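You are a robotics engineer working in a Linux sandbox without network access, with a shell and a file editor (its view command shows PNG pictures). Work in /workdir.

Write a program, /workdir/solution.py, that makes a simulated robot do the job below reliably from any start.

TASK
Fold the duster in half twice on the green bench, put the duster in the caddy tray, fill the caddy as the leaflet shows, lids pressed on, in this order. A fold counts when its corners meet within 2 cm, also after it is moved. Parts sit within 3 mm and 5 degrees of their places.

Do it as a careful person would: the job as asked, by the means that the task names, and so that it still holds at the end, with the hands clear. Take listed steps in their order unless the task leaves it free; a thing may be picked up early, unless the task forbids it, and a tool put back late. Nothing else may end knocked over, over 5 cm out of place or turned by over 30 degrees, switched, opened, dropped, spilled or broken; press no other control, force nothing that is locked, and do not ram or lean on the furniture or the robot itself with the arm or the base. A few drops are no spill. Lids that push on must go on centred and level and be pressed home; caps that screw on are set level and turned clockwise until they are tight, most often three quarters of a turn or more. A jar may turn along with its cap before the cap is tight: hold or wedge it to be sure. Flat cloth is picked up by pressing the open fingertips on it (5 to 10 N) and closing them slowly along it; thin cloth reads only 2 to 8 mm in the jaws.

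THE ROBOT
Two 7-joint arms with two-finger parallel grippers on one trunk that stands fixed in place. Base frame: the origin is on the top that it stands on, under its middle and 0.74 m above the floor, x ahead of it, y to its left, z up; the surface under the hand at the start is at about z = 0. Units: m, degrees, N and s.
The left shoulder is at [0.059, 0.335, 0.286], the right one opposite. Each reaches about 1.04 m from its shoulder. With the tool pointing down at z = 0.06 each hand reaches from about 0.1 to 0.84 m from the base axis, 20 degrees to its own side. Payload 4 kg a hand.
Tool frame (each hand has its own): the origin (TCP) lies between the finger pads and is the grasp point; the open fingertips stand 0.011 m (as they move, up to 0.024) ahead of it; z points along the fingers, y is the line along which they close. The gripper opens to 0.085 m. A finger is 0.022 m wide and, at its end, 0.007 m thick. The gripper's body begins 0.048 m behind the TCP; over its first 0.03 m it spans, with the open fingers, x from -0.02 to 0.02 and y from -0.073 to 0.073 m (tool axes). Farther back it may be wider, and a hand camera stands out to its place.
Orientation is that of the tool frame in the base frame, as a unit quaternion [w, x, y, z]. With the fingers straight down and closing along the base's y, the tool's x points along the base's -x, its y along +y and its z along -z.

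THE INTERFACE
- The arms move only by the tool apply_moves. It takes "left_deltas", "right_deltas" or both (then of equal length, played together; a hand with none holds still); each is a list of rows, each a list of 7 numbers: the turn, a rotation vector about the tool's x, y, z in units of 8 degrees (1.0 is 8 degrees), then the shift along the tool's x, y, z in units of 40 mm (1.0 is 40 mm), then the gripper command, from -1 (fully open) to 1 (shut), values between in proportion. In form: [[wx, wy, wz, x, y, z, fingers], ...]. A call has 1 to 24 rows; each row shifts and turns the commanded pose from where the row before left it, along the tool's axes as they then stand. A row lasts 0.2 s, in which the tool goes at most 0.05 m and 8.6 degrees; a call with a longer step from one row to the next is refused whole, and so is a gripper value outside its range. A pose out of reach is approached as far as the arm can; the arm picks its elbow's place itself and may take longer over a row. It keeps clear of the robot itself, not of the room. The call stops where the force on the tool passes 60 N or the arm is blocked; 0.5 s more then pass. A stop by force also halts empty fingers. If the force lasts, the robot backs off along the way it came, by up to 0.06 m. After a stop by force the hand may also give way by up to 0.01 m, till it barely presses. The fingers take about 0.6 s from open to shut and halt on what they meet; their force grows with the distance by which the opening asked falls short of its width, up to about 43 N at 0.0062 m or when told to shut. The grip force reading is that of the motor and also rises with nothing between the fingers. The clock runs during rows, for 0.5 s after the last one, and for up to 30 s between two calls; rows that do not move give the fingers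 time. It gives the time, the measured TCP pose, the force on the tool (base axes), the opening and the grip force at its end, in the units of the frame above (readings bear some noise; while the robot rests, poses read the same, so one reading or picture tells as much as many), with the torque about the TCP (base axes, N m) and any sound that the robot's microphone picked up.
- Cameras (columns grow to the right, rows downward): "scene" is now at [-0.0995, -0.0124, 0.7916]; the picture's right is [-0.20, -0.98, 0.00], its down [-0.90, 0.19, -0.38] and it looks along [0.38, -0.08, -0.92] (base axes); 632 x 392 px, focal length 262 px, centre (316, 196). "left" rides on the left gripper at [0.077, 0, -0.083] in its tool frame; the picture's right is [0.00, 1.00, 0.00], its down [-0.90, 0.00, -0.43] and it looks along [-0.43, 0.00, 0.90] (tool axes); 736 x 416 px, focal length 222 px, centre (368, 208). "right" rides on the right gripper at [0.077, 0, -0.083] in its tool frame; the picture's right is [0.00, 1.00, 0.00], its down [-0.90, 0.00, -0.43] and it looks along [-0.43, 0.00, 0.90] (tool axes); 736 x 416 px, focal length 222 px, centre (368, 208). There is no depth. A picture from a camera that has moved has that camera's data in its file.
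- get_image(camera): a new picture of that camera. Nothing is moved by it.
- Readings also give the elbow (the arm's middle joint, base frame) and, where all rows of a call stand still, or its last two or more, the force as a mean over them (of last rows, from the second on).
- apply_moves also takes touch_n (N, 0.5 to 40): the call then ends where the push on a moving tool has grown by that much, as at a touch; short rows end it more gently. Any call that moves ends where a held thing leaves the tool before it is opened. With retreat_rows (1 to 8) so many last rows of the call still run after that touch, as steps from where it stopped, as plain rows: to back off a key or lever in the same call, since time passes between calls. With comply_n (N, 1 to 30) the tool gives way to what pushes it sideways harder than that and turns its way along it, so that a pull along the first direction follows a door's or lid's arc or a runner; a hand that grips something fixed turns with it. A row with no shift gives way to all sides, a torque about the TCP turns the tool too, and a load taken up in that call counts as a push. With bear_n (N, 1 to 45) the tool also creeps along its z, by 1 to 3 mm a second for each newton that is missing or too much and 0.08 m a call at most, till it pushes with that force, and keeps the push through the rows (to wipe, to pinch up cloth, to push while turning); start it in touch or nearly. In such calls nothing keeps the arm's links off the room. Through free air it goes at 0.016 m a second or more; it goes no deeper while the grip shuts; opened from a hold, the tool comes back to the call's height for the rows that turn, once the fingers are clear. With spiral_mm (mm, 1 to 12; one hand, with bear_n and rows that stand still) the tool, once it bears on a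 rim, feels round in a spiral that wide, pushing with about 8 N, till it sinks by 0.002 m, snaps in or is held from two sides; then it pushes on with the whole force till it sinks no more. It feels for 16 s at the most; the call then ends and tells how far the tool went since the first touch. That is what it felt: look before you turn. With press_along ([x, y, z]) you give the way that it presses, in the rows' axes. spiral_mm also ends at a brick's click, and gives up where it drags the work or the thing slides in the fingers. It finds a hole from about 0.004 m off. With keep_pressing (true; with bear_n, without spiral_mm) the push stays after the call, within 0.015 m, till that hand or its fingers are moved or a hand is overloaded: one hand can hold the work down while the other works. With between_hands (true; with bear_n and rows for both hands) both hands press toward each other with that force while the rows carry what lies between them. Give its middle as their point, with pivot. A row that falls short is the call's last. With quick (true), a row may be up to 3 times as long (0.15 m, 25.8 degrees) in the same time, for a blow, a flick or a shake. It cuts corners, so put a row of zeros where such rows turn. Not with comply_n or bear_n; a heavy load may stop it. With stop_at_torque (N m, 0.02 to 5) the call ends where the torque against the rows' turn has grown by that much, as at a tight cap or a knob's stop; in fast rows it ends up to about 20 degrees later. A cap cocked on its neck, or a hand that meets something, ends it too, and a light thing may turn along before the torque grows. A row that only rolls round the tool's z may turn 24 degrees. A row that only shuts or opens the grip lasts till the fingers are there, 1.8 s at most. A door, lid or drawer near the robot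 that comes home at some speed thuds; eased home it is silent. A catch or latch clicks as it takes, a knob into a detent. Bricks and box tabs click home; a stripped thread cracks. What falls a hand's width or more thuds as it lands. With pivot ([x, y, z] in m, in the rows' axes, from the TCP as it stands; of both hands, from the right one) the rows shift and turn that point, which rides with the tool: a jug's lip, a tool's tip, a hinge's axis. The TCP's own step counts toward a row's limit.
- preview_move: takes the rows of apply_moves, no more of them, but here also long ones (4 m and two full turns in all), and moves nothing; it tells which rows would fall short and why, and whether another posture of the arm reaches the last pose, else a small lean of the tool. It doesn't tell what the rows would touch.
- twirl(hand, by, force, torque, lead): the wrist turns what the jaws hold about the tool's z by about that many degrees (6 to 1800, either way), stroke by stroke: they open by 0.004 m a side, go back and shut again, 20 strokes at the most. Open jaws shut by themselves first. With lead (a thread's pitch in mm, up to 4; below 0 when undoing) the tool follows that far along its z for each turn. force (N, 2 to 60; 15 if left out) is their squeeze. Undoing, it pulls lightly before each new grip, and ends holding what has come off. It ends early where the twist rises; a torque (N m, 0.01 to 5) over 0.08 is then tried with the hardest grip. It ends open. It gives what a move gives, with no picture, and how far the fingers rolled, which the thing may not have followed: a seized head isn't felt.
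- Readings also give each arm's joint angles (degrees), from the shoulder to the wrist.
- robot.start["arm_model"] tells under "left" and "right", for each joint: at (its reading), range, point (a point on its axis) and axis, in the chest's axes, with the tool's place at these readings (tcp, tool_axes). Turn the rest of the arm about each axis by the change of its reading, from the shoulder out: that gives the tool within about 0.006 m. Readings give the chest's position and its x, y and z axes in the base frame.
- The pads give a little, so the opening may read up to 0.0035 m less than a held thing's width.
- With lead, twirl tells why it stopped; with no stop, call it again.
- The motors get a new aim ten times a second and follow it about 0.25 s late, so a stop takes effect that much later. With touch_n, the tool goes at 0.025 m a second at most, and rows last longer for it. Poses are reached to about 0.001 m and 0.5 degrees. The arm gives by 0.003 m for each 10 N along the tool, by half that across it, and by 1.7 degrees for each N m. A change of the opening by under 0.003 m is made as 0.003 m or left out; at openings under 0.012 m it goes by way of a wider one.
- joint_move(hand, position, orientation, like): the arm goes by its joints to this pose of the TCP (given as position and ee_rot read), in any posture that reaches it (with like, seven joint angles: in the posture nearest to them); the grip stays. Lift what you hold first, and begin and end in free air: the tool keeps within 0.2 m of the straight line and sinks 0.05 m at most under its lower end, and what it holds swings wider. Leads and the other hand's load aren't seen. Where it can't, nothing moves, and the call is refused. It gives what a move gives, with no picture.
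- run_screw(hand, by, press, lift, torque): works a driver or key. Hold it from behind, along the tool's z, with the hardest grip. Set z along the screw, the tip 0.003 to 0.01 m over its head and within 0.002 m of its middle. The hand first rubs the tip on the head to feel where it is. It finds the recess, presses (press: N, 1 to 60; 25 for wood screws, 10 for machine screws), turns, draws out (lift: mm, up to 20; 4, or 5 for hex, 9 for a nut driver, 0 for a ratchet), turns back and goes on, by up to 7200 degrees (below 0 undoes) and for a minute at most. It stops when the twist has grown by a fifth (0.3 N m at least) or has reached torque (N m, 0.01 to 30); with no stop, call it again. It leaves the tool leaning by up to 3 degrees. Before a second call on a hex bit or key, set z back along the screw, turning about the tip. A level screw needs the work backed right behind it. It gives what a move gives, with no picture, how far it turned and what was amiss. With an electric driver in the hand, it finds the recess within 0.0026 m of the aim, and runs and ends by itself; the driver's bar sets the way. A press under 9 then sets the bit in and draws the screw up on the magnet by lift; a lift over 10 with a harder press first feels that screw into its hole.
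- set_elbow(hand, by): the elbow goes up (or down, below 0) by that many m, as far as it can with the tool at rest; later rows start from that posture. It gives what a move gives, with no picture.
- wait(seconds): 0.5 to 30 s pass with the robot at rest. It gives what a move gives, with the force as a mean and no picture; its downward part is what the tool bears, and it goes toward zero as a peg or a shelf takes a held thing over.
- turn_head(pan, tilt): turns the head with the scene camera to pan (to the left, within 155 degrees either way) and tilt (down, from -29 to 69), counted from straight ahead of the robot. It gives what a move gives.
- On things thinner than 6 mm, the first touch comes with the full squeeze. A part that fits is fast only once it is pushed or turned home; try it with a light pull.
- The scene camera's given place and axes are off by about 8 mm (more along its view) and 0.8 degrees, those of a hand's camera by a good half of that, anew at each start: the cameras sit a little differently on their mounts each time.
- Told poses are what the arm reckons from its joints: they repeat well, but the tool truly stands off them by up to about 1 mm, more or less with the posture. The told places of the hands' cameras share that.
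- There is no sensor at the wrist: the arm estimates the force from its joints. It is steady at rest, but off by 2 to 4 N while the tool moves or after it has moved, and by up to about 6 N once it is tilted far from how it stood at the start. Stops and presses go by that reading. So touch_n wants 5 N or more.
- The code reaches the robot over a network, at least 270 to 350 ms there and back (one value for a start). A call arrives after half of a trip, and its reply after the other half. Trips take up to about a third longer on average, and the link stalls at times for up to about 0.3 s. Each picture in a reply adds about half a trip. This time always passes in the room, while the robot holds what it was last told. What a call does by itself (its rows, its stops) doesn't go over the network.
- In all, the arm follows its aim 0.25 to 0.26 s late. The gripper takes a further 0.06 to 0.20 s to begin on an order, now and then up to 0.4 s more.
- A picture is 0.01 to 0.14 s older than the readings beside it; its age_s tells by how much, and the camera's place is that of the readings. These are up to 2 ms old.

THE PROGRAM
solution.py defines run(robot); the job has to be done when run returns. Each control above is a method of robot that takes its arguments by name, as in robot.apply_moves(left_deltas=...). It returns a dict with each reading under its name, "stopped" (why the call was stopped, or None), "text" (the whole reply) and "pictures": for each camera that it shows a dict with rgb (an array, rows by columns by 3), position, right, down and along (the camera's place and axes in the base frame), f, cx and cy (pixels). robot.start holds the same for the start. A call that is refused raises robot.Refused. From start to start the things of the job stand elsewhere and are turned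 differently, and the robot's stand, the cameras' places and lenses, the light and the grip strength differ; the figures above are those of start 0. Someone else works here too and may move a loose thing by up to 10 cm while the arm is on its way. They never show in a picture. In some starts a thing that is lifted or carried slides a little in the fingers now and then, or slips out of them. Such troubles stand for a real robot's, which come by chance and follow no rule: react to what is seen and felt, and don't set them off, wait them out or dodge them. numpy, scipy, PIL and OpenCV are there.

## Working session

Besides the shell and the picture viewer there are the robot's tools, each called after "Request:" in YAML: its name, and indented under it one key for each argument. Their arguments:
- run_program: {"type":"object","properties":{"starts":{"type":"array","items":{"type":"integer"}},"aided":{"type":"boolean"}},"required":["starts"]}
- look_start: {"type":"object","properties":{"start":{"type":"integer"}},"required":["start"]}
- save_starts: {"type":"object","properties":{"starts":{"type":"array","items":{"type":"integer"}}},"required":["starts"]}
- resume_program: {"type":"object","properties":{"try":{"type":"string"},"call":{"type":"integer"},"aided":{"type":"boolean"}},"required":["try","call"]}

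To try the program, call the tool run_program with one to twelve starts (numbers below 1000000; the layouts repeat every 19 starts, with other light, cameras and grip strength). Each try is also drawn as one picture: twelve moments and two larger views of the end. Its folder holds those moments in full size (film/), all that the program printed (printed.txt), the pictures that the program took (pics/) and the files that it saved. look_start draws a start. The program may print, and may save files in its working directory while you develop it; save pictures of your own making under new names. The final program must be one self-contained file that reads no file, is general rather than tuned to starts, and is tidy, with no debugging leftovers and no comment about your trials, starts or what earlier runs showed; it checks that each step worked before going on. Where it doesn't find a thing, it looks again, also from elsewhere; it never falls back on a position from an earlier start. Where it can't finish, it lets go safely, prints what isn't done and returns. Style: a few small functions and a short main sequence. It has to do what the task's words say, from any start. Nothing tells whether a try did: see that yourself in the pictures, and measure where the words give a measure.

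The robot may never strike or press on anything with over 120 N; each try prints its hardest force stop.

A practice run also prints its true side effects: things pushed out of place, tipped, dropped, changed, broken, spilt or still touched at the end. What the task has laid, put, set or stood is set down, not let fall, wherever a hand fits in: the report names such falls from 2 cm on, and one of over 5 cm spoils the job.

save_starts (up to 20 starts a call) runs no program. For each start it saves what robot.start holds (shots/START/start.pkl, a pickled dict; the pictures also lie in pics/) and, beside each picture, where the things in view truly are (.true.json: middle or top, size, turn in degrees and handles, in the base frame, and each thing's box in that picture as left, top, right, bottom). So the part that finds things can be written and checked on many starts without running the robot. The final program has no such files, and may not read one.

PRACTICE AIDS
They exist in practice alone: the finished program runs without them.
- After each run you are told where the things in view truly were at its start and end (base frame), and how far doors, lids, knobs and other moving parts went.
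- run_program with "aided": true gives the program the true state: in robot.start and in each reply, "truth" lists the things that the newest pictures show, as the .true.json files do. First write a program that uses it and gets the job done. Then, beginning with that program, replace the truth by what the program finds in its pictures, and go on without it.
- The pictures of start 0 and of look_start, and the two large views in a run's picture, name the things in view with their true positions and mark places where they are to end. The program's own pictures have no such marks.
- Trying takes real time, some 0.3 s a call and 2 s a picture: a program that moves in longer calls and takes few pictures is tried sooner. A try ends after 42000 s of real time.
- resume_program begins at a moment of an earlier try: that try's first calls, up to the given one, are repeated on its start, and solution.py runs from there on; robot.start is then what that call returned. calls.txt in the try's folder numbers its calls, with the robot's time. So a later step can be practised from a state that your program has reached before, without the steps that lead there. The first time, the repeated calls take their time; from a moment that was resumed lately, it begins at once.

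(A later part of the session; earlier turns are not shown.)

Request:
resume_program:
  try: "040_start373"
  call: 109
  aided: true

```text
start 373: the program ran to its end; ended at 332 s after 57 calls; force stops 0; side effects: none; picture: runs/041_start373/film.png
truly, at the start (base frame, m): duster middle [0.398, 0.289, 0.018], its own corners [[0.33, 0.22, 0.01], [0.308, 0.315, 0.005], [0.453, 0.268, 0.025], [0.455, 0.212, 0.001]], 21% lying open; green bench top [0.375, -0.185, 0.0], turned 90.0 degrees; caddy tray top [0.415, -0.128, 0.018], turned 90.0 degrees; small oil bottle middle [0.221, -0.546, 0.015], turned 180.0 degrees; small cleaner bottle middle [0.499, -0.549, 0.015], turned -180.0 degrees; small cream bottle middle [0.346, -0.538, 0.015], turned 178.0 degrees; polish tin middle [0.25, -0.06, 0.026], turned -90.0 degrees; polish tin middle [0.25, -0.145, 0.026], turned -90.0 degrees; shine brush middle [0.237, -0.427, 0.028], turned -90.0 degrees; polish knob middle [0.409, -0.53, 0.014], turned 6.0 degrees; polish lid middle [0.218, -0.314, 0.017], turned 170.0 degrees; polish lid middle [0.219, -0.219, 0.017], turned 100.0 degrees; caddy leaflet middle [0.649, -0.196, 0.133], turned -88.0 degrees; caddy board middle [0.365, -0.255, 0.006], turned -90.0 degrees; care caddy middle [0.415, -0.207, 0.026], turned -90.0 degrees
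truly, at the end (base frame, m): duster middle [0.439, 0.247, 0.002], its own corners [[0.38, 0.093, 0.002], [0.583, 0.115, 0.014], [0.565, 0.409, 0.001], [0.361, 0.384, 0.003]], 85% lying open; green bench top [0.375, -0.185, 0.0], turned 90.0 degrees; caddy tray top [0.415, -0.128, 0.018], turned 90.0 degrees; small oil bottle middle [0.221, -0.546, 0.015], turned 180.0 degrees; small cleaner bottle middle [0.499, -0.549, 0.015], turned -180.0 degrees; small cream bottle middle [0.346, -0.538, 0.015], turned 178.0 degrees; polish tin middle [0.25, -0.06, 0.026], turned -90.0 degrees; polish tin middle [0.25, -0.145, 0.026], turned -90.0 degrees; shine brush middle [0.237, -0.427, 0.028], turned -90.0 degrees; polish knob middle [0.409, -0.53, 0.014], turned 6.0 degrees; polish lid middle [0.218, -0.314, 0.017], turned 170.0 degrees; polish lid middle [0.219, -0.219, 0.017], turned 100.0 degrees; care caddy middle [0.415, -0.207, 0.026], turned -90.0 degrees; caddy board middle [0.365, -0.255, 0.006], turned -90.0 degrees; caddy leaflet middle [0.649, -0.196, 0.133], turned -88.0 degrees; leather coin purse middle [0.405, 0.496, 0.008], turned -4.0 degrees
truly, parts that move: brown mailer right inner wall turns from 90 (shut) to 0 (open) degrees: 0 at the start, 0 to 0 on the way, 0 at the end; brown mailer right wall top turns from 90 (shut) to 0 (open) degrees: 0 at the start, 0 to 0 on the way, 0 at the end; brown mailer right back ear turns from 90 (shut) to 0 (open) degrees: 0 at the start, 0 to 0 on the way, 0 at the end; brown mailer right outer wall turns from 90 (shut) to 0 (open) degrees: -0 at the start, -0 to -0 on the way, -0 at the end; brown mailer right lid wing turns from 90 (shut) to 0 (open) degrees: 0 at the start, 0 to 0 on the way, 0 at the end
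```

```bash
cd /workdir && cut -c1-200 runs/041_start373/log.txt; ls runs/041_start373/pics | tr '\n' ' '
```

```text
[  213] VIEW 10 t 228 L None [509,426] [288,287,291,288] bl [1,32,2,2] w 24 hem 4 open 0.96 off [4,59,5,2] z[1,1,1,1] hhh-
[  226]   agree 0.96
[  271]   shut 23 [(0.0024, 0), (0.0021, 0)]
[  274]     pinched 24 [0.0024, 0.0021] [[-274,-13,1],[-233,200,1],[37,233,1],[15,-26,1]]
[  312]     up 27 [0.0024, 0.0021] [[42,-269,269],[38,-260,63],[-12,25,49],[9,17,258]]
[  338]     waited 29 [0.0024, 0.0021] [[42,-269,269],[34,-260,63],[-11,25,49],[9,17,258]]
[  361]     x4 32 [0.0024, 0.0021] [[42,-270,268],[42,-263,60],[-2,25,48],[9,16,258]]
[  397]     x7 37 [0.0024, 0.0021] [[36,-270,265],[54,-263,60],[28,29,50],[8,17,258]]
[  434]     x2row 42 [0.0024, 0.0021] [[36,-269,265],[45,-263,59],[0,26,48],[9,17,258]]
[  459]     top 46 [0.0024, 0.0021] [[39,-263,258],[24,-264,60],[-8,22,44],[7,17,254]]
[  503]     down 49 [0.0024, 0.0021] [[46,-265,3],[239,-247,14],[221,47,1],[24,9,2]]
[  548] VIEW 57 t 331 L None [452,455] [289,247,291,251] bl [3,2,1,4] w 4 hem 45 open 0.85 off [41,42,4,6] z[2,14,1,3] -hh-
137_left.json 137_left.png 138_scene.json 138_scene.png 139_left.json 139_left.png 140_right.json 140_right.png 141_left.json 141_left.png 145_left.json 145_left.png 147_left.json 147_left.png 158_left.json 158_left.png 164_left.json 164_left.png 167_left.json 167_left.png 170_left.json 170_left.png 173_left.json 173_left.png 174_right.json 174_right.png 175_scene.json 175_scene.png 178_left.json 178_left.png 179_right.json 179_right.png 180_scene.json 180_scene.png 183_left.json 183_left.png 184_right.json 184_right.png 185_scene.json 185_scene.png 187_left.json 187_left.png 190_left.json 190_left.png 197_left.json 197_left.png 199_left.json 199_left.png 
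```

```bash
cd /workdir && python3 -c "
import cv2,numpy as np
P='runs/041_start373/pics/'
def L(n): 
    im=cv2.imread(P+n+'.png'); im=cv2.resize(im,(736,416)); cv2.putText(im,n,(5,15),0,.5,(255,255,255),1); return im
cv2.imwrite('v/a.png',np.vstack([np.hstack([L('170_left'),L('184_right')]),np.hstack([L('185_scene'),L('199_left')])]))"
```

```text
(no output)
```

View /workdir/v/a.png

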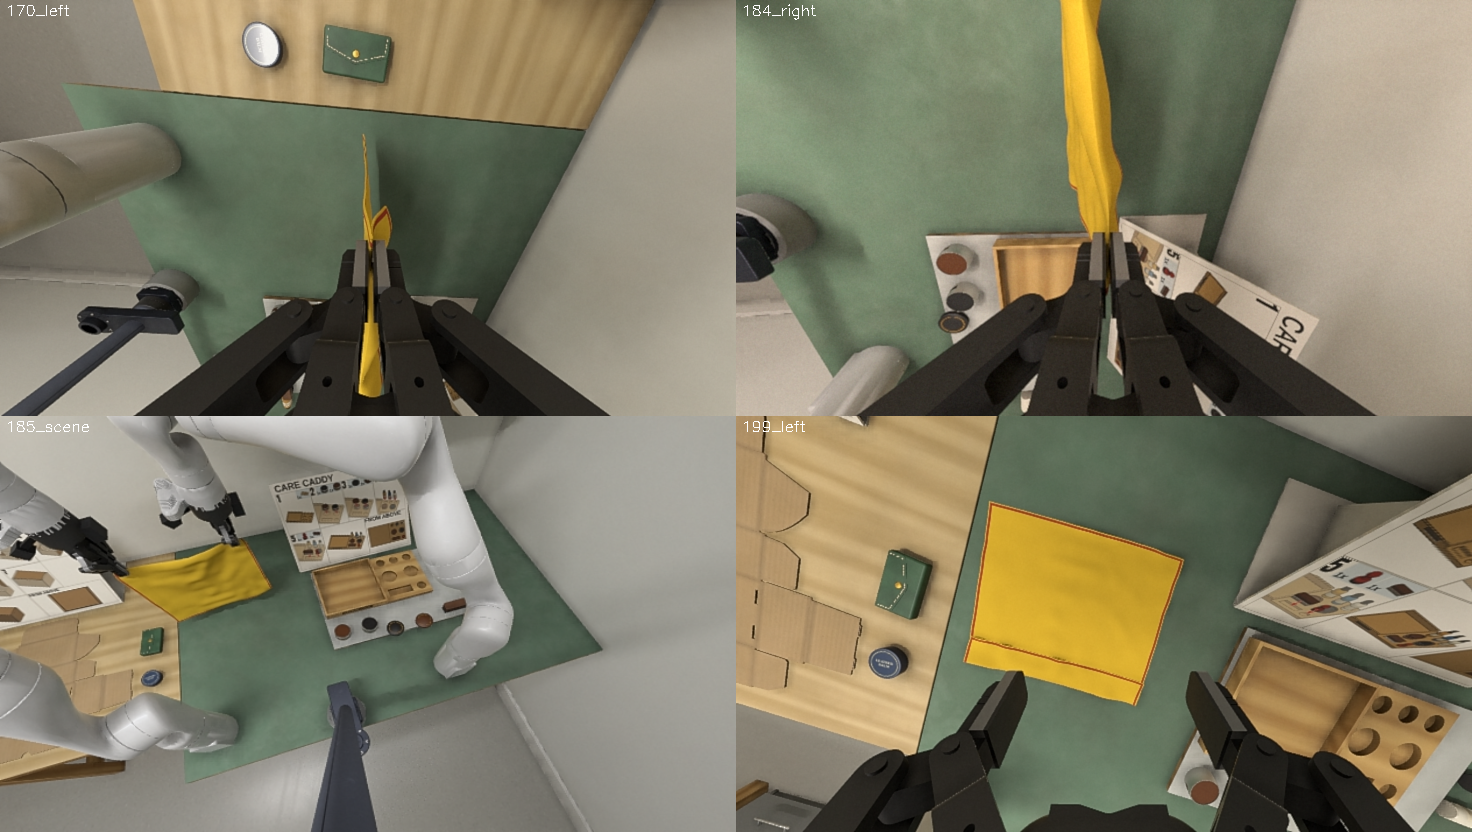

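```bash
cd /workdir && grep -vE "agree|drag|slid" runs/040_start345/log.txt | sed -n 4,18p | cut -c1-200; grep -vE "agree|drag|slid" runs/040_start326/log.txt | sed -n 7,24p | cut -c1-200;  python3 dev/views.py 040 4 0.8 345:65,83,115 326:83,111,145 339:245,269
```

```text
[  101]   calibrate left [-0.7, 0.0, 0.1, -0.5, -0.5, 6.1, 4.0, 0.2, 5.2] [0.83, 0.72]
[  114] VIEW 35 t 108 L None [348,517] [144,143,179,165] bl [30,5,59,1] w 28 hem 36 open 0.23 3-62 3-1 2-30 1-52
[  150] VIEW 50 t 134 L None [490,434] [195,281,147,278] bl [15,37,14,6] w 26 hem 17 open 0.54 0h3 3-56 3h1 1h3
[  197] VIEW 65 t 160 L None [409,365] [304,295,208,262] bl [15,8,13,7] w 17 hem 13 open 0.81 off [12,5,11,24] z[1,1,1,1] h-hhh
[  250] VIEW 83 t 193 L None [498,436] [284,287,291,286] bl [4,3,4,5] w 2 hem 5 open 0.96 off [3,7,4,6] z[1,1,1,1] hhhh
[  250]   leans [1, 3]
[  318]   shut 94 [(0.004, 0), (0.0035, 3)]
[  321]     pinched 95 [0.004, 0.0035] [[-156,-262,1],[-121,32,1],[136,12,1],[93,-279,1]]
[  354]     hung 98 [0.0024, 0.0029] [[-201,-189,39],[6,20,34],[7,28,30],[-185,-178,33]]
[  390]     laid 100 [0.0024, 0.0029] [[-283,-115,3],[-81,102,3],[-75,109,1],[-272,-114,1]]
[  430] VIEW 115 t 261 L None [388,438] [301,151,295,130] bl [6,5,4,2] w 4 hem 13 open 0.5 0h3 0-128 1-146 2h4
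[  485] VIEW 130 t 285 L None [509,485] [133,295,150,298] bl [1,3,3,5] w 5 hem 8 open 0.5 1-144 2h3 0h3
[  561]   shut 136 [(0.0024, 0)]
[  561] ACT H230[24]
[  588]     hung 138 [0.0019] [[-14,5,384],[-81,23,165],[-83,29,143],[-14,14,383]]
[  183] VIEW 62 t 130 L None [407,364] [304,294,205,257] bl [15,7,14,11] w 17 hem 17 open 0.8 0h3 3-57 3h2 2h3 1h1
[  242] VIEW 83 t 171 L None [500,437] [283,285,291,288] bl [4,3,4,2] w 2 hem 5 open 0.96 off [1,8,7,3] z[1,1,1,1] hhhh
[  242]   leans [0, 3]
[  309]   shut 94 [(0.0052, 1), (0.0052, 3)]
[  311]     pinched 95 [0.0052, 0.0052] [[-160,-257,1],[-116,34,1],[138,14,1],[98,-280,1]]
[  344]     hung 98 [0.0024, 0.0024] [[-196,-189,29],[8,21,34],[12,25,27],[-191,-186,26]]
[  379]     laid 100 [0.0024, 0.0024] [[-287,-98,3],[-75,106,3],[-72,113,1],[-282,-96,1]]
[  410] VIEW 111 t 232 L 2 [382,443] [147,300,145,291] bl [1,4,4,1] w 3 hem 11 open 0.52 GAP [8,6] z[3,3,1,1]
[  410]   leans [5, 11]
[  467]   shut 124 [(0.0032, 11)]
[  596]   shut 130 [(0.0044, 5)]
[  599]     pinched 131 [0.0044, 0.0032] [[-110,-71,3],[83,103,2],[95,112,1],[-105,-68,1]]
[  653]     hung 134 [0.0024, 0.0032] [[-14,29,37],[11,16,31],[20,-32,1],[9,-39,1]]
[  691]     laid 136 [0.0024, 0.0032] [[-130,32,2],[-126,21,1],[-169,-32,1],[-170,-37,1]]
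[  744] VIEW 145 t 316 L None [311,313] [175,176,141,165] bl [13,29,3,1] w 25 hem 29 open 0.3 GAP 80 [[39,64,2],[43,53,1],[0,0,1],[-1,-5,1]]
[  787] VIEW 160 t 339 L None [308,477] [174,173,143,167] bl [15,25,3,1] w 24 hem 29 open 0.31 3-102 1-197 1-144 0h2 2h2
[  822]   shut 165 [(0.0, 11)]
[  822] TROUBLE the fingers closed on nothing
```

View /workdir/v/a.png

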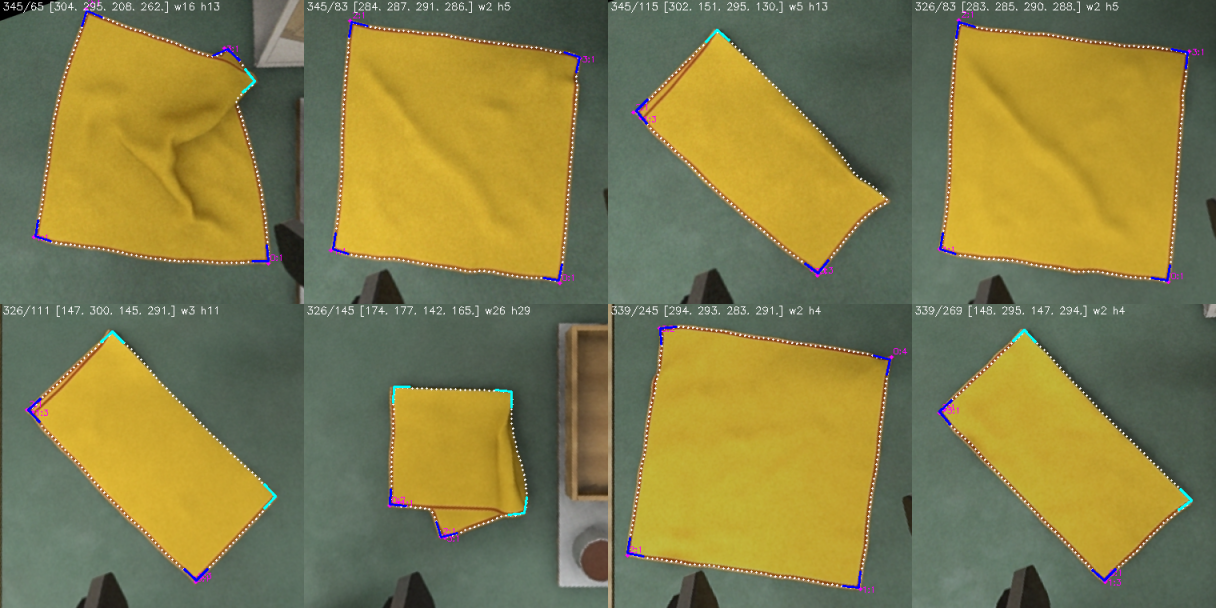

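```bash
cd /workdir && cat > dev/t_f9.py <<'EOF'
import sys; sys.path.insert(0,'/workdir/dev')
from views import *
for run in sorted(sum([glob.glob(f'/workdir/runs/{x}_start*') for x in sys.argv[1:]],[])):
    L=open(run+'/log.txt').read()
    if 'calibrate left' not in L: continue
    r,L=opened(run); ls=L.split('\n')
    for k,l in enumerate(ls):
        m=re.search(r'VIEW (\d+).*open ([\d.]+)',l)
        if not m or float(m[2])<.94: continue
        P,d=pair(r,int(m[1])); V=TopView(P,centre(P,d)); q=V.quad; C=np.array(d['own_corners'])
        nxt='\n'.join(ls[k+1:k+9]); w=re.search(r'pinched \d+ (\[.*?\])',nxt) if 'leans' in ls[k+1] else None; g=re.search(r'GAP (\S+)',nxt) if w else None
        print(run.split('start')[1],m[1],m[2],'area %.3f'%V.area,'fl',V.flaws(),'size',(V.size*1000).round().astype(int),'diag',np.round(1000*norm(q[:2]-q[2:])).astype(int),'true',np.round(1000*norm(C[:2]-C[2:])).astype(int),w and w[1],g and g[1])
EOF
python3 dev/t_f9.py 037 038 040 2>&1 | cut -c1-150
```

```text
285 61 0.99 area 0.987 fl 0 size [287 287 288 293] diag [416 401] true [419 406] None None
287 62 0.97 area 0.983 fl 0 size [289 288 285 293] diag [417 399] true [419 404] None None
288 81 0.96 area 0.970 fl 2 size [284 286 291 287] diag [417 394] true [420 378] None None
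288 96 0.94 area 0.954 fl 2 size [296 283 271 292] diag [423 383] true [421 374] None None
288 111 0.97 area 0.982 fl 0 size [284 290 292 288] diag [418 398] true [423 397] None None
289 60 0.94 area 0.944 fl 2 size [290 281 273 292] diag [405 399] true [344 400] None None
289 75 0.97 area 0.980 fl 2 size [294 288 284 291] diag [409 409] true [366 414] None None
289 90 0.98 area 0.984 fl 2 size [290 290 286 292] diag [413 405] true [375 412] None None
289 105 0.99 area 1.000 fl 0 size [293 290 290 291] diag [417 406] true [418 412] None None
290 67 0.95 area 0.956 fl 2 size [293 285 268 294] diag [401 404] true [367 405] None None
292 78 0.99 area 0.985 fl 0 size [286 287 293 290] diag [419 398] true [421 403] None None
293 61 0.98 area 0.977 fl 0 size [286 284 288 294] diag [417 397] true [420 403] None None
301 93 0.94 area 0.954 fl 2 size [274 283 298 291] diag [421 387] true [416 336] None None
301 108 0.94 area 0.954 fl 2 size [267 290 300 289] diag [422 387] true [421 340] None None
301 127 0.95 area 0.963 fl 2 size [287 283 290 293] diag [419 395] true [423 330] None None
301 142 0.96 area 0.958 fl 2 size [273 289 298 290] diag [421 390] true [423 340] None None
305 234 0.97 area 0.976 fl 0 size [293 273 290 296] diag [420 394] true [418 395] [0.0028, 0.0028] [8,5]
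307 77 0.96 area 0.969 fl 0 size [283 286 292 286] diag [417 394] true [420 392] [0.0049, 0.0027] [8,9]
308 59 0.94 area 0.956 fl 2 size [289 281 278 296] diag [406 402] true [340 405] None None
308 74 0.97 area 0.975 fl 2 size [289 283 286 294] diag [412 402] true [373 406] None None
308 104 0.99 area 0.992 fl 2 size [294 288 288 291] diag [411 410] true [407 415] [0.0024, 0.0024] [6,5]
309 66 0.94 area 0.954 fl 2 size [292 286 268 293] diag [402 403] true [367 404] None None
309 82 0.97 area 0.973 fl 0 size [290 284 281 294] diag [414 398] true [419 399] [0.0051, 0.0041] [7,8]
310 79 0.96 area 0.957 fl 0 size [282 281 288 288] diag [418 388] true [419 393] [0.0023, 0.0033] [7,7]
313 91 0.95 area 0.959 fl 2 size [291 267 290 294] diag [399 408] true [361 410] None None
313 106 1.0 area 0.998 fl 0 size [293 290 289 292] diag [417 405] true [418 412] [0.0024, 0.002] [2,5]
315 80 0.97 area 0.982 fl 2 size [295 291 283 291] diag [408 412] true [358 413] None None
315 95 0.99 area 0.996 fl 0 size [292 291 290 289] diag [414 407] true [418 410] None None
315 111 1.0 area 1.002 fl 0 size [291 293 293 288] diag [416 409] true [420 411] [0.0024, 0.0024] [5,5]
316 136 0.97 area 0.976 fl 2 size [279 290 294 293] diag [418 399] true [418 352] None None
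316 152 0.96 area 0.980 fl 2 size [286 285 292 294] diag [418 399] true [421 350] None None
316 183 0.95 area 0.963 fl 2 size [278 282 294 296] diag [421 391] true [421 339] None None
316 217 0.97 area 0.974 fl 2 size [283 283 295 297] diag [422 396] true [423 344] None None
317 64 0.97 area 0.977 fl 0 size [291 282 286 293] diag [417 397] true [420 404] [0.0023, 0.0031] [7,6]
320 77 0.95 area 0.972 fl 0 size [287 285 288 289] diag [415 397] true [421 400] [0.0024, 0.0024] [7,9]
321 95 0.99 area 0.994 fl 0 size [294 291 287 289] diag [414 407] true [417 411] None None
321 111 0.99 area 1.000 fl 0 size [291 294 292 287] diag [416 407] true [420 412] [0.0026, 0.0051] [5,5]
324 196 1.0 area 1.010 fl 0 size [292 291 294 293] diag [417 410] true [420 412] [0.0023, 0.0023] [5,5]
326 83 0.96 area 0.970 fl 0 size [283 285 290 288] diag [417 394] true [419 398] [0.0052, 0.0052] [8,6]
326 266 0.95 area 0.963 fl 2 size [276 291 298 290] diag [421 394] true [422 326] None None
326 327 0.94 area 0.948 fl 2 size [278 286 296 290] diag [420 392] true [422 313] None None
326 363 0.94 area 0.957 fl 2 size [288 284 290 294] diag [422 394] true [418 299] None None
339 245 0.99 area 0.994 fl 0 size [294 293 283 291] diag [410 411] true [413 411] [0.0024, 0.0024] [5,7]
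341 259 0.98 area 0.991 fl 0 size [292 282 291 297] diag [414 407] true [414 410] [0.0029, 0.0023] [5,4]
345 83 0.96 area 0.967 fl 0 size [284 287 291 286] diag [418 393] true [420 393] [0.004, 0.0035] None
373 94 0.94 area 0.953 fl 2 size [292 285 281 289] diag [408 402] true [415 312] None None
373 109 0.96 area 0.972 fl 2 size [286 287 293 288] diag [414 403] true [419 349] None None
373 139 0.96 area 0.965 fl 2 size [289 280 289 295] diag [417 398] true [421 338] None None
373 228 0.94 area 0.944 fl 2 size [290 294 290 266] diag [400 406] true [409 342] None None
373 243 0.97 area 0.977 fl 2 size [287 286 293 294] diag [400 420] true [422 344] None None
373 258 0.97 area 0.977 fl 2 size [290 291 292 285] diag [401 419] true [421 344] None None
```

```bash
cd /workdir && cp src/85_cloth.py dev/old_85_v4.py && cp src/80_cloth_see.py dev/old_80_v4.py && cat > /tmp/e.py <<'EOF'
import sys; sys.path.insert(0,'dev')
from ed import *
swap('85_cloth', push_in='', roomiest='', hang='''
def hang(rig, view):
    """Lift the duster where the fingers have most room, till it falls open, and trail it onto the bench."""
    spots = view.points(np.argwhere(grown(view.mask, -12))[::50])
    spot = spots[np.argmax(rig.gaps(spots[:, None] * [1, 1, 0] + 0.05 * Z, 0).clip(max=0.045) - 0.02 * norm(beside(rig, 0.3, 0.4) - spots))]
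    spot = level(spot, ground(rig, spot[None])[0] + 0.04)
    trail = [(beside(rig, x, 0.41) + z * Z, 270, 0, 0) for x, z in ((0.26, 0.39), (0.27, 0.335), (0.56, 0.04), (0.6, 0.012))]
    above, *moves = (holding(rig, [{"left": hold}])[0] for hold in [(spot, 200, 0, 0), (level(spot, 0.15), 200, 0, 0), *trail])
    rig.jaws({"left": 0.035})
    rig.travel("left", above["left"], *(move["left"] for move in moves))
    rig.glide({"left": [shifted(above["left"], -0.055 * Z)]}, 0.015, touch_n=6)
    shut_on(rig, ["left"], 7)
    log('ACT H' + mm([rig.width('left') * 10]))
    carry(rig, moves[:2], 0.15)
    carry(rig, moves[2:], 0.12)
    release(rig, stepped(moves[-1], 0.06 * Z), 0.025)
    return beside(rig, 0.46, 0.4)
''', spread='''
def spread(rig, view, left, right):
    """Hang the duster up by two points near one edge, and lay it out flat.

    If it is tucked under, it is laid on its other face, where the tucks fall open.
    Otherwise the hands go back a little at the end, so that the edge falls forward."""
    line, over = left.point - right.point, view.tucked_under
    sides = np.array([left.sides_by(-line), right.sides_by(line)])
    tips = np.array([level(left.point), level(right.point)]) + 0.02 * sides[:, 0] + 0.045 * sides[:, 1]
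    whole, close, first = left.hemmed and right.hemmed, norm(tips[0] - tips[1]) < 0.125, norm(tips[0] - tips[1])
    first, widest = np.clip(first, 0.15 * whole, 0.244), 0.244
    yaws = np.array([bearing(line) + (bearing(side) - bearing(line) + 90) % 180 + 90 for side in sides[:, 0]]) - [0, 180 * close]
    way = heading(5 + 180 * over) * np.sign(np.cross(line, sides[:, 1].sum(axis=0))[2])
    start = np.minimum(beside(rig, 0.44, 0.455), (1, 0.305, 0)) - 0.195 * way
    landing = [(0.275, 0.03), (0.28, 0.012)] if over else [(0.275, 0.042), (0.272, 0.03), (0.247, 0.006)]

    def held(span, *path):
        return holding(rig, [abreast(start + gone * way, height, span * heading(95), close) for gone, height in path], square=len(path) > 1)

    def top(span):
        return held(span, (0, 0.282))[0]

    def down(span):
        return [*(held(span, point)[0] for point in ((0.005, 0.242), (0.04, 0.217), (0.08, 0.187))), *held(span, (0.235, 0.055), *landing)]

    midway = holding(rig, [abreast((tips.mean(axis=0) + start + 0.19 * over * way) / 2, 0.19, first * unit(unit(line) + Y), close)])[0]
    up = [upright(rig, tips + 0.04 * Z, yaws), midway, *held(first, (0.19, 0.282))[:over], top(first)]
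    onward = [*up, top(widest), *down(widest), *stepped(down(widest)[-1], 0.025 * way)]
    pinch(rig, view, upright(rig, tips, yaws, square=True), onward)
    log('ACT', ('S' if whole else f's{first * 100:.0f}') + 'F' * over + f"{'+' if way[0] > 0 else '-'}" + mm([rig.width(h) * 10 for h in HANDS]))
    carry(rig, up, 0.12)
    moves = down(stretch(rig, top, widest) if first < widest - 0.01 else widest)
    cnote(rig, f'up {first:.3f} {way[0]:.0f}', HANDS)
    carry(rig, moves)
    if over:
        release(rig, stepped(moves[-1], 0.02 * way, 0.03 * way + 0.02 * Z, 0.03 * way + 0.07 * Z))
    else:
        smooth_out(rig, way)
    return start + 0.18 * way
''', take_both_layers='''
def take_both_layers(rig, grips):
    """Pinch the doubled duster at its crease, and lift that to raise both layers into a ridge for the other hand."""
    def move(hand, height):
        rig.glide({hand: [shifted(grips[hand], height * Z)]}, 0.05)

    for hand, opening, least, forces in (("right", 0.045, 0.0022, (7, 10, 10)), ("left", 0.04, 0.0031, (5, 8, 10))):
        for force in forces:
            rig.jaws({hand: opening})
            if hand == "left":
                for step in (("right", 0.03), ("right", 0.003), ("left", 0.005)):
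                    move(*step)
            shut_on(rig, [hand], force := on_top(rig, [hand], force))
            move(hand, 0.015)
            log('  lifted', rig.width(hand))
            if rig.width(hand) >= least:
                break
            log('ACT regrip' + hand[0])
            move(hand, 0.003)
            rub(rig, [hand], opening, force)
            move(hand, 0.04 if hand == "left" else 0.006)
        else:
            raise Trouble("the fingers hold only one layer of the duster")
    cnote(rig, 'pinched', HANDS)
''', lift_open='''
def lift_open(rig, view, afresh):
    """Open the duster by lifting it: by one edge if there is one to be had, and else, to start afresh, by any spot."""
    if on_bench(rig, view) and not afresh:
        for pair in edge_pairs(view, fussy=True) + edge_pairs(view, fussy=False):
            with suppress(NoRoom):
                return spread(rig, view, *pair)
    with suppress(NoRoom):
        return hang(rig, view)
    return draw_out(rig, view)
''', flatten_and_fold='''
def flatten_and_fold(rig, view, attempt):
    """Drag the duster about for as long as that opens it further, and fold it once it lies flat. If it will not, lift it."""
    widest, idle = view.area, 0
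    while on_bench(rig, view):
        if view.middle_line is not None and view.flaws <= (idle > 2) * (1 + (attempt > 8)):
            with suppress(NoRoom):
                return fold_once(rig, view)
        if idle > (2 if view.open and view.hem_depth < 0.02 else 0):
            break
        with suppress(NoRoom):
            view = overview(rig, draw_out(rig, view))
            vnote(rig, view)
        widest, idle = max(widest, view.area), 0 if view.area > widest + 0.03 else idle + 1
    return lift_open(rig, view, afresh=attempt % 4 == 3 and not view.open)
''', fold_once='''
def fold_once(rig, view):
    """Fold the duster in half: pick it up by both ends of its middle line, and lay it down on its side.

    The line is taken a little askew, which leaves the upper layer longer where it will have to go round the second fold."""
    ends, end = view.middle_line, np.minimum(beside(rig, 0.425, 0.4), (1, 0.243, 0))
    inward = np.outer([-0.02, 0.02], turn(Z, SKEW) @ unit(ends[0] - ends[1]))
    grips, up, down, off = halving(rig, ends + inward, end, 45)
    pinch(rig, view, grips, up + down + off)
    lay(rig, up, down, off)
    return end + 0.06 * heading(120)
''')
sub('80_cloth_see','''    def hem_depth(self):''','''    @cached_property
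    def hem_depth(self):''','self.hem_depth() < short','self.hem_depth < short')
s=open('src/80_cloth_see.py').read()
a=s.index('    def tuck(self):'); b=s.index('    def slack(self')
s=s[:a]+s[b:]
a=s.index('    def flaws(self):'); b=s.index('    def hem_ends(self')
s=s[:a]+'''    @property
    def flaws(self):
        """2 if a corner is missing, 1 if the duster is only creased, 0 if it lies quite flat."""
        return 2 if sum(corner.hemmed for corner in self.corners) < 4 else int(self.area < 0.988)

    @property
    def tucked_under(self):
        """Whether the duster lies open, with folds in its outline but no flap on top."""
        return bool(self.open and self.hem_depth < 0.02 and len(self.folds()) > 25)

'''+s[b:]
open('src/80_cloth_see.py','w').write(s)
sub('/workdir/dev/notes.py','view.hem_depth()','view.hem_depth')
EOF
python3 /tmp/e.py; grep -rn "hem_depth()\|flaws()" dev/t_top.py dev/t_dry.py dev/views.py src | head; cat dev/t_f8.py
```

```text
dev/t_top.py:12:    cv2.putText(im,f'{text} {(V.size*1000).round()} w{V.waviness*1000:.0f} h{V.hem_depth()*1000:.0f}',(3,12),0,.42,(255,255,255),1); return im
# shear of the first fold, in the frame of the hands
import sys,re,glob,numpy as np; sys.path.insert(0,'/workdir/dev')
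from rec import *; from scipy.spatial.transform import Rotation as R
def tip(st,h):
    w,x,y,z=st[h+'_ee_rot']; M=R.from_quat([x,y,z,w]).as_matrix(); return np.array(st[h+'_position'])+M[:,2]*.0245,M
for run in sys.argv[1:]:
  for d in sorted(glob.glob(f'/workdir/runs/{run}_start*')):
    seg=re.split(r'VIEW ',open(d+'/log.txt').read()); K=calls(d)
    for a,b in zip(seg[1:],seg[2:]):
        if ' L None ' in a.split('\n')[0] and ' L 2 ' in b.split('\n')[0] and ' laid ' in a:
            out=[]
            for t in('pinched','hung','laid'):
                m=re.search(t+r' (\d+) (\[.*?\]) (\[.*\]\])',a); C=np.array(eval(m[3]),float); n=int(m[1]); st=[k[2] for k in K[:n+1] if 'left_position' in k[2]][-1]
                (L,ML),(Rt,MR)=tip(st,'left'),tip(st,'right'); u=(L-Rt)*[1,1,0]; span=np.linalg.norm(u); u/=span; s=C@u+span*500
                if t=='pinched': out+=[f"yaw {np.degrees(np.arctan2(u[1],u[0])):.0f} lean {np.degrees(np.arcsin(ML[:,2]@u)):.0f},{np.degrees(np.arcsin(MR[:,2]@u)):.0f} span {span*1000:.0f}"]
                out+=[t[0]+str(np.round(s-np.sign(s)*146).astype(int).tolist()).replace(' ','')]
            g=re.search(r'GAP (\S+)',b); print(d[-12:].replace('_start',':'),*out,'shear',round((s[1]-s[2]+s[0]-s[3])/2),g and g[1],m[2])
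```

```bash
cd /workdir && sed -i 's/V.hem_depth()/V.hem_depth/' dev/t_top.py && python3 dev/t_f8.py 038 040 | cut -c1-170; python3 dev/t_f7.py 038 040 | cut -c1-200; cat dev/t_f7.py
```

```text
038:305 yaw 99 lean 7,3 span 250 p[-6,-5,1,4] h[-6,-6,-4,2] l[-5,-5,3,-1] shear -6 [8,5] [0.0028, 0.0028]
038:307 yaw 83 lean -1,3 span 245 p[-5,-3,7,6] h[-2,-2,4,7] l[-4,-1,7,3] shear -7 [8,9] [0.0024, 0.0027]
038:308 yaw 78 lean -3,3 span 249 p[-6,0,-7,-4] h[-6,-4,-9,-2] l[-6,-1,-3,-1] shear -1 [6,5] [0.0024, 0.002]
038:309 yaw 84 lean -3,3 span 244 p[-5,0,5,8] h[-2,-2,2,4] l[-5,0,6,3] shear -7 [7,8] [0.0024, 0.0024]
038:310 yaw 86 lean -3,3 span 241 p[-8,-5,6,2] h[-6,-4,-1,1] l[-6,-2,3,-1] shear -5 [7,7] [0.0023, 0.002]
038:313 yaw 68 lean -0,3 span 249 p[-7,-2,1,-3] h[-4,-3,-2,-1] l[-5,-2,-1,-2] shear -2 [2,5] [0.0024, 0.002]
038:315 yaw 75 lean 0,3 span 250 p[-5,-1,5,0] h[-3,-2,-1,-1] l[-3,-1,3,0] shear -4 [5,5] [0.0024, 0.0024]
038:317 yaw 82 lean -3,-3 span 246 p[-6,-3,4,0] h[-2,-3,2,2] l[-4,-1,5,1] shear -6 [7,6] [0.0023, 0.0021]
038:320 yaw 87 lean -3,7 span 244 p[-8,-6,6,3] h[1,-4,2,5] l[-3,-1,6,5] shear -7 [7,9] [0.0024, 0.0024]
038:321 yaw 75 lean -0,3 span 249 p[-6,-2,7,2] h[-2,-1,5,1] l[-3,1,6,1] shear -5 [5,5] [0.0026, 0.0026]
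040:324 yaw 86 lean -2,3 span 251 p[-5,-1,5,-1] h[-3,-1,-1,2] l[-3,1,5,1] shear -4 [5,5] [0.0023, 0.0021]
040:326 yaw 83 lean 1,3 span 244 p[-7,-5,7,2] h[-3,-2,4,3] l[-2,0,7,3] shear -6 [8,6] [0.0024, 0.0024]
040:339 yaw 81 lean -3,5 span 246 p[-1,0,5,2] h[6,2,4,-10] l[2,1,4,3] shear -294 [5,7] [0.0024, 0.0024]
040:341 yaw 99 lean -3,3 span 250 p[-3,-5,0,-1] h[-3,-1,-3,-4] l[-2,-1,3,0] shear -295 [5,4] [0.0029, 0.0023]
038:307 [0.0065, 0.0043] P [136 125 134 132] hung [132 124 139 136] x [-10  11   8 -14] laid [130 115 136 134] y [33 28 25 22] end [ 5 21  0  2] 21
038:308 [0.0064, 0.0032] P [135 132 131 132] hung [133 135 135 140] x [-4 13  9 -1] laid [132 125 133 136] y [31 22 16 25] end [3 9 0 0] 15
038:309 [0.0071, 0.0037] P [140 127 134 135] hung [132 124 138 136] x [-8  7  8  0] laid [133 115 135 134] y [30 26 22 24] end [ 3 19  0  2] 19
038:313 [0.0053, 0.0048] P [137 131 133 134] hung [131 134 136 139] x [-7 12 11 -7] laid [131 120 133 135] y [31 25 22 26] end [ 3 12  0  0] 14
038:315 [0.006, 0.0036] P [135 130 135 133] hung [131 134 138 138] x [-14   9  10 -15] laid [132 123 135 137] y [31 25 22 24] end [ 4 12  0 -1] 13
038:317 [0.0039, 0.0047] P [136 124 134 136] hung [131 132 138 138] x [-5 14 12  1] laid [132 119 134 134] y [32 29 29 29] end [ 4 14  0  1] 14
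038:320 [0.0076, 0.0036] P [138 126 133 134] hung [131 131 138 135] x [-5  3  2 -2] laid [131 119 134 134] y [27 25 22 21] end [ 3 15  0  1] 15
038:321 [0.0058, 0.0038] P [135 130 136 132] hung [131 132 140 139] x [-8  6  5 -8] laid [132 124 137 138] y [32 24 22 24] end [ 7 12  0  0] 13
040:326 [0.0044, 0.0032] P [131 132 147 125] hung [128 134 164 164] x [-14  11  20   9] laid [130 126 169 170] y [ 32  21 -32 -37] end [39 43  0 -1] 80
040:339 [0.0051, 0.0031] P [129 119 134 133] hung [136 125 133 139] x [-6 -9 -1 -5] laid [132 119 118 135] y [28 36 32 20] end [-15  -2   0 -17] 24
040:341 [0.0035, 0.0043] P [119 119 139 134] hung [108 114 148 130] x [-19  14  -3  11] laid [111 111 142  93] y [43 43 12 19] end [31 31  0 50] 51
# flap lengths in the second fold, hung and laid
import sys,re,glob,numpy as np
for run in sys.argv[1:]:
  for d in sorted(glob.glob(f'/workdir/runs/{run}_start*')):
    seg=re.split(r'VIEW ',open(d+'/log.txt').read())
    for a,b in zip(seg[1:],seg[2:]):
        if ' L 2 ' in a.split('\n')[0] and ' laid ' in a and ' pinched ' in a and 'regrip' not in a and (g:=re.search(r'GAP (\d+) (\[.*\]\])',b)):
            P,H,L=(np.array(eval(re.search(t+r' \d+ \[.*?\] (\[.*\]\])',a)[1])) for t in('pinched','hung','laid')); F=np.array(eval(g[2]))
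            print(d[-12:].replace('_start',':'),re.search(r'pinched \d+ (\[.*?\])',a)[1],'P',np.linalg.norm(P[:,:2],axis=1).round().astype(int),'hung',165-H[:,2],'x',H[:,0],'laid',-L[:,0],'y',L[:,1],'end',F[:,0],g[1])
```

```bash
cd /workdir && cat > /tmp/e.py <<'EOF'
import sys; sys.path.insert(0,'dev')
from ed import *
swap('85_cloth', fold_once='''
def fold_once(rig, view):
    """Fold the duster in half: pick it up by both ends of its middle line, and lay it down on its side."""
    ends, end = view.middle_line, np.minimum(beside(rig, 0.425, 0.4), (1, 0.243, 0))
    grips, up, down, off = halving(rig, ends + np.outer([-0.02, 0.02], unit(ends[0] - ends[1])), end, 45)
    pinch(rig, view, grips, up + down + off)
    lay(rig, up, down, off)
    return end + 0.06 * heading(120)
''')
EOF
python3 /tmp/e.py; cat dev/dry.sh; cat dev/t_next.py; sed -i 's/>20:/>30:/' dev/exp16.py
```

```text
#!/bin/bash
cd /workdir; (python3 dev/t_dry.py ${1:-0 1 3 4 5 2} > /tmp/a.txt 2>&1 & python3 dev/t_dry.py ${2:-6 7 8 9 10 11} > /tmp/b.txt 2>&1; wait; cat /tmp/a.txt /tmp/b.txt | grep -vE "HERE|frame [0-9]|TRY" | cut -c1-700)
# t_next.py RUN... : which drag would be chosen at each recorded view
from cached import *
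from types import SimpleNamespace as NS
from truth_tab import truth
last=None; out=[]
def fake(rig,view,spot,goal): out.append((spot,goal))
ns['mm']=str; ns['drag_along']=fake; ns['log']=lambda *a:None
for key,V,C,o in cached(*sys.argv[1:]):
    s=key.split(':')[1]
    if V.layers or not V.open: continue
    c=level([t for t in truth(int(s)%19) if t['name']=='care caddy'][0]['centre']); rig=NS(room=Room(pose(c),pose(c)))
    draw_out(rig,V); spot,goal=out[-1]; T=V.tuck()
    print(key[4:],round(V.area,2),'flaws',V.flaws(),'M'*(V.middle_line is not None),'' if T is None else 'T%d'%norm(C-T[0]).argmin(),'corner',norm(C-spot).argmin(),(1000*(spot-c)[:2]).round().astype(int),'way',round(bearing(goal-spot)),round(1000*norm(goal-spot)),'out',round(angle_between(goal-spot,spot-V.middle)),'' if T is None else 'vs tuck %d'%angle_between(goal-spot,T[1]))
```

```bash
cd /workdir && cat > /tmp/e.py <<'EOF'
import sys; sys.path.insert(0,'dev')
from ed import *
sub('85_cloth','(tips.mean(axis=0) + start + 0.19 * over * way) / 2','(tips.mean(axis=0) + start) / 2','midway, *held(first, (0.19, 0.282))[:over], top(first)]','midway, top(first)]')
EOF
python3 /tmp/e.py; grep -v "def fill_caddy" dev/exp16.py > dev/exp20.py; bash dev/build.sh dev/notes.py dev/exp20.py
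```

```text
DUPLICATES ['overview', 'run']
```

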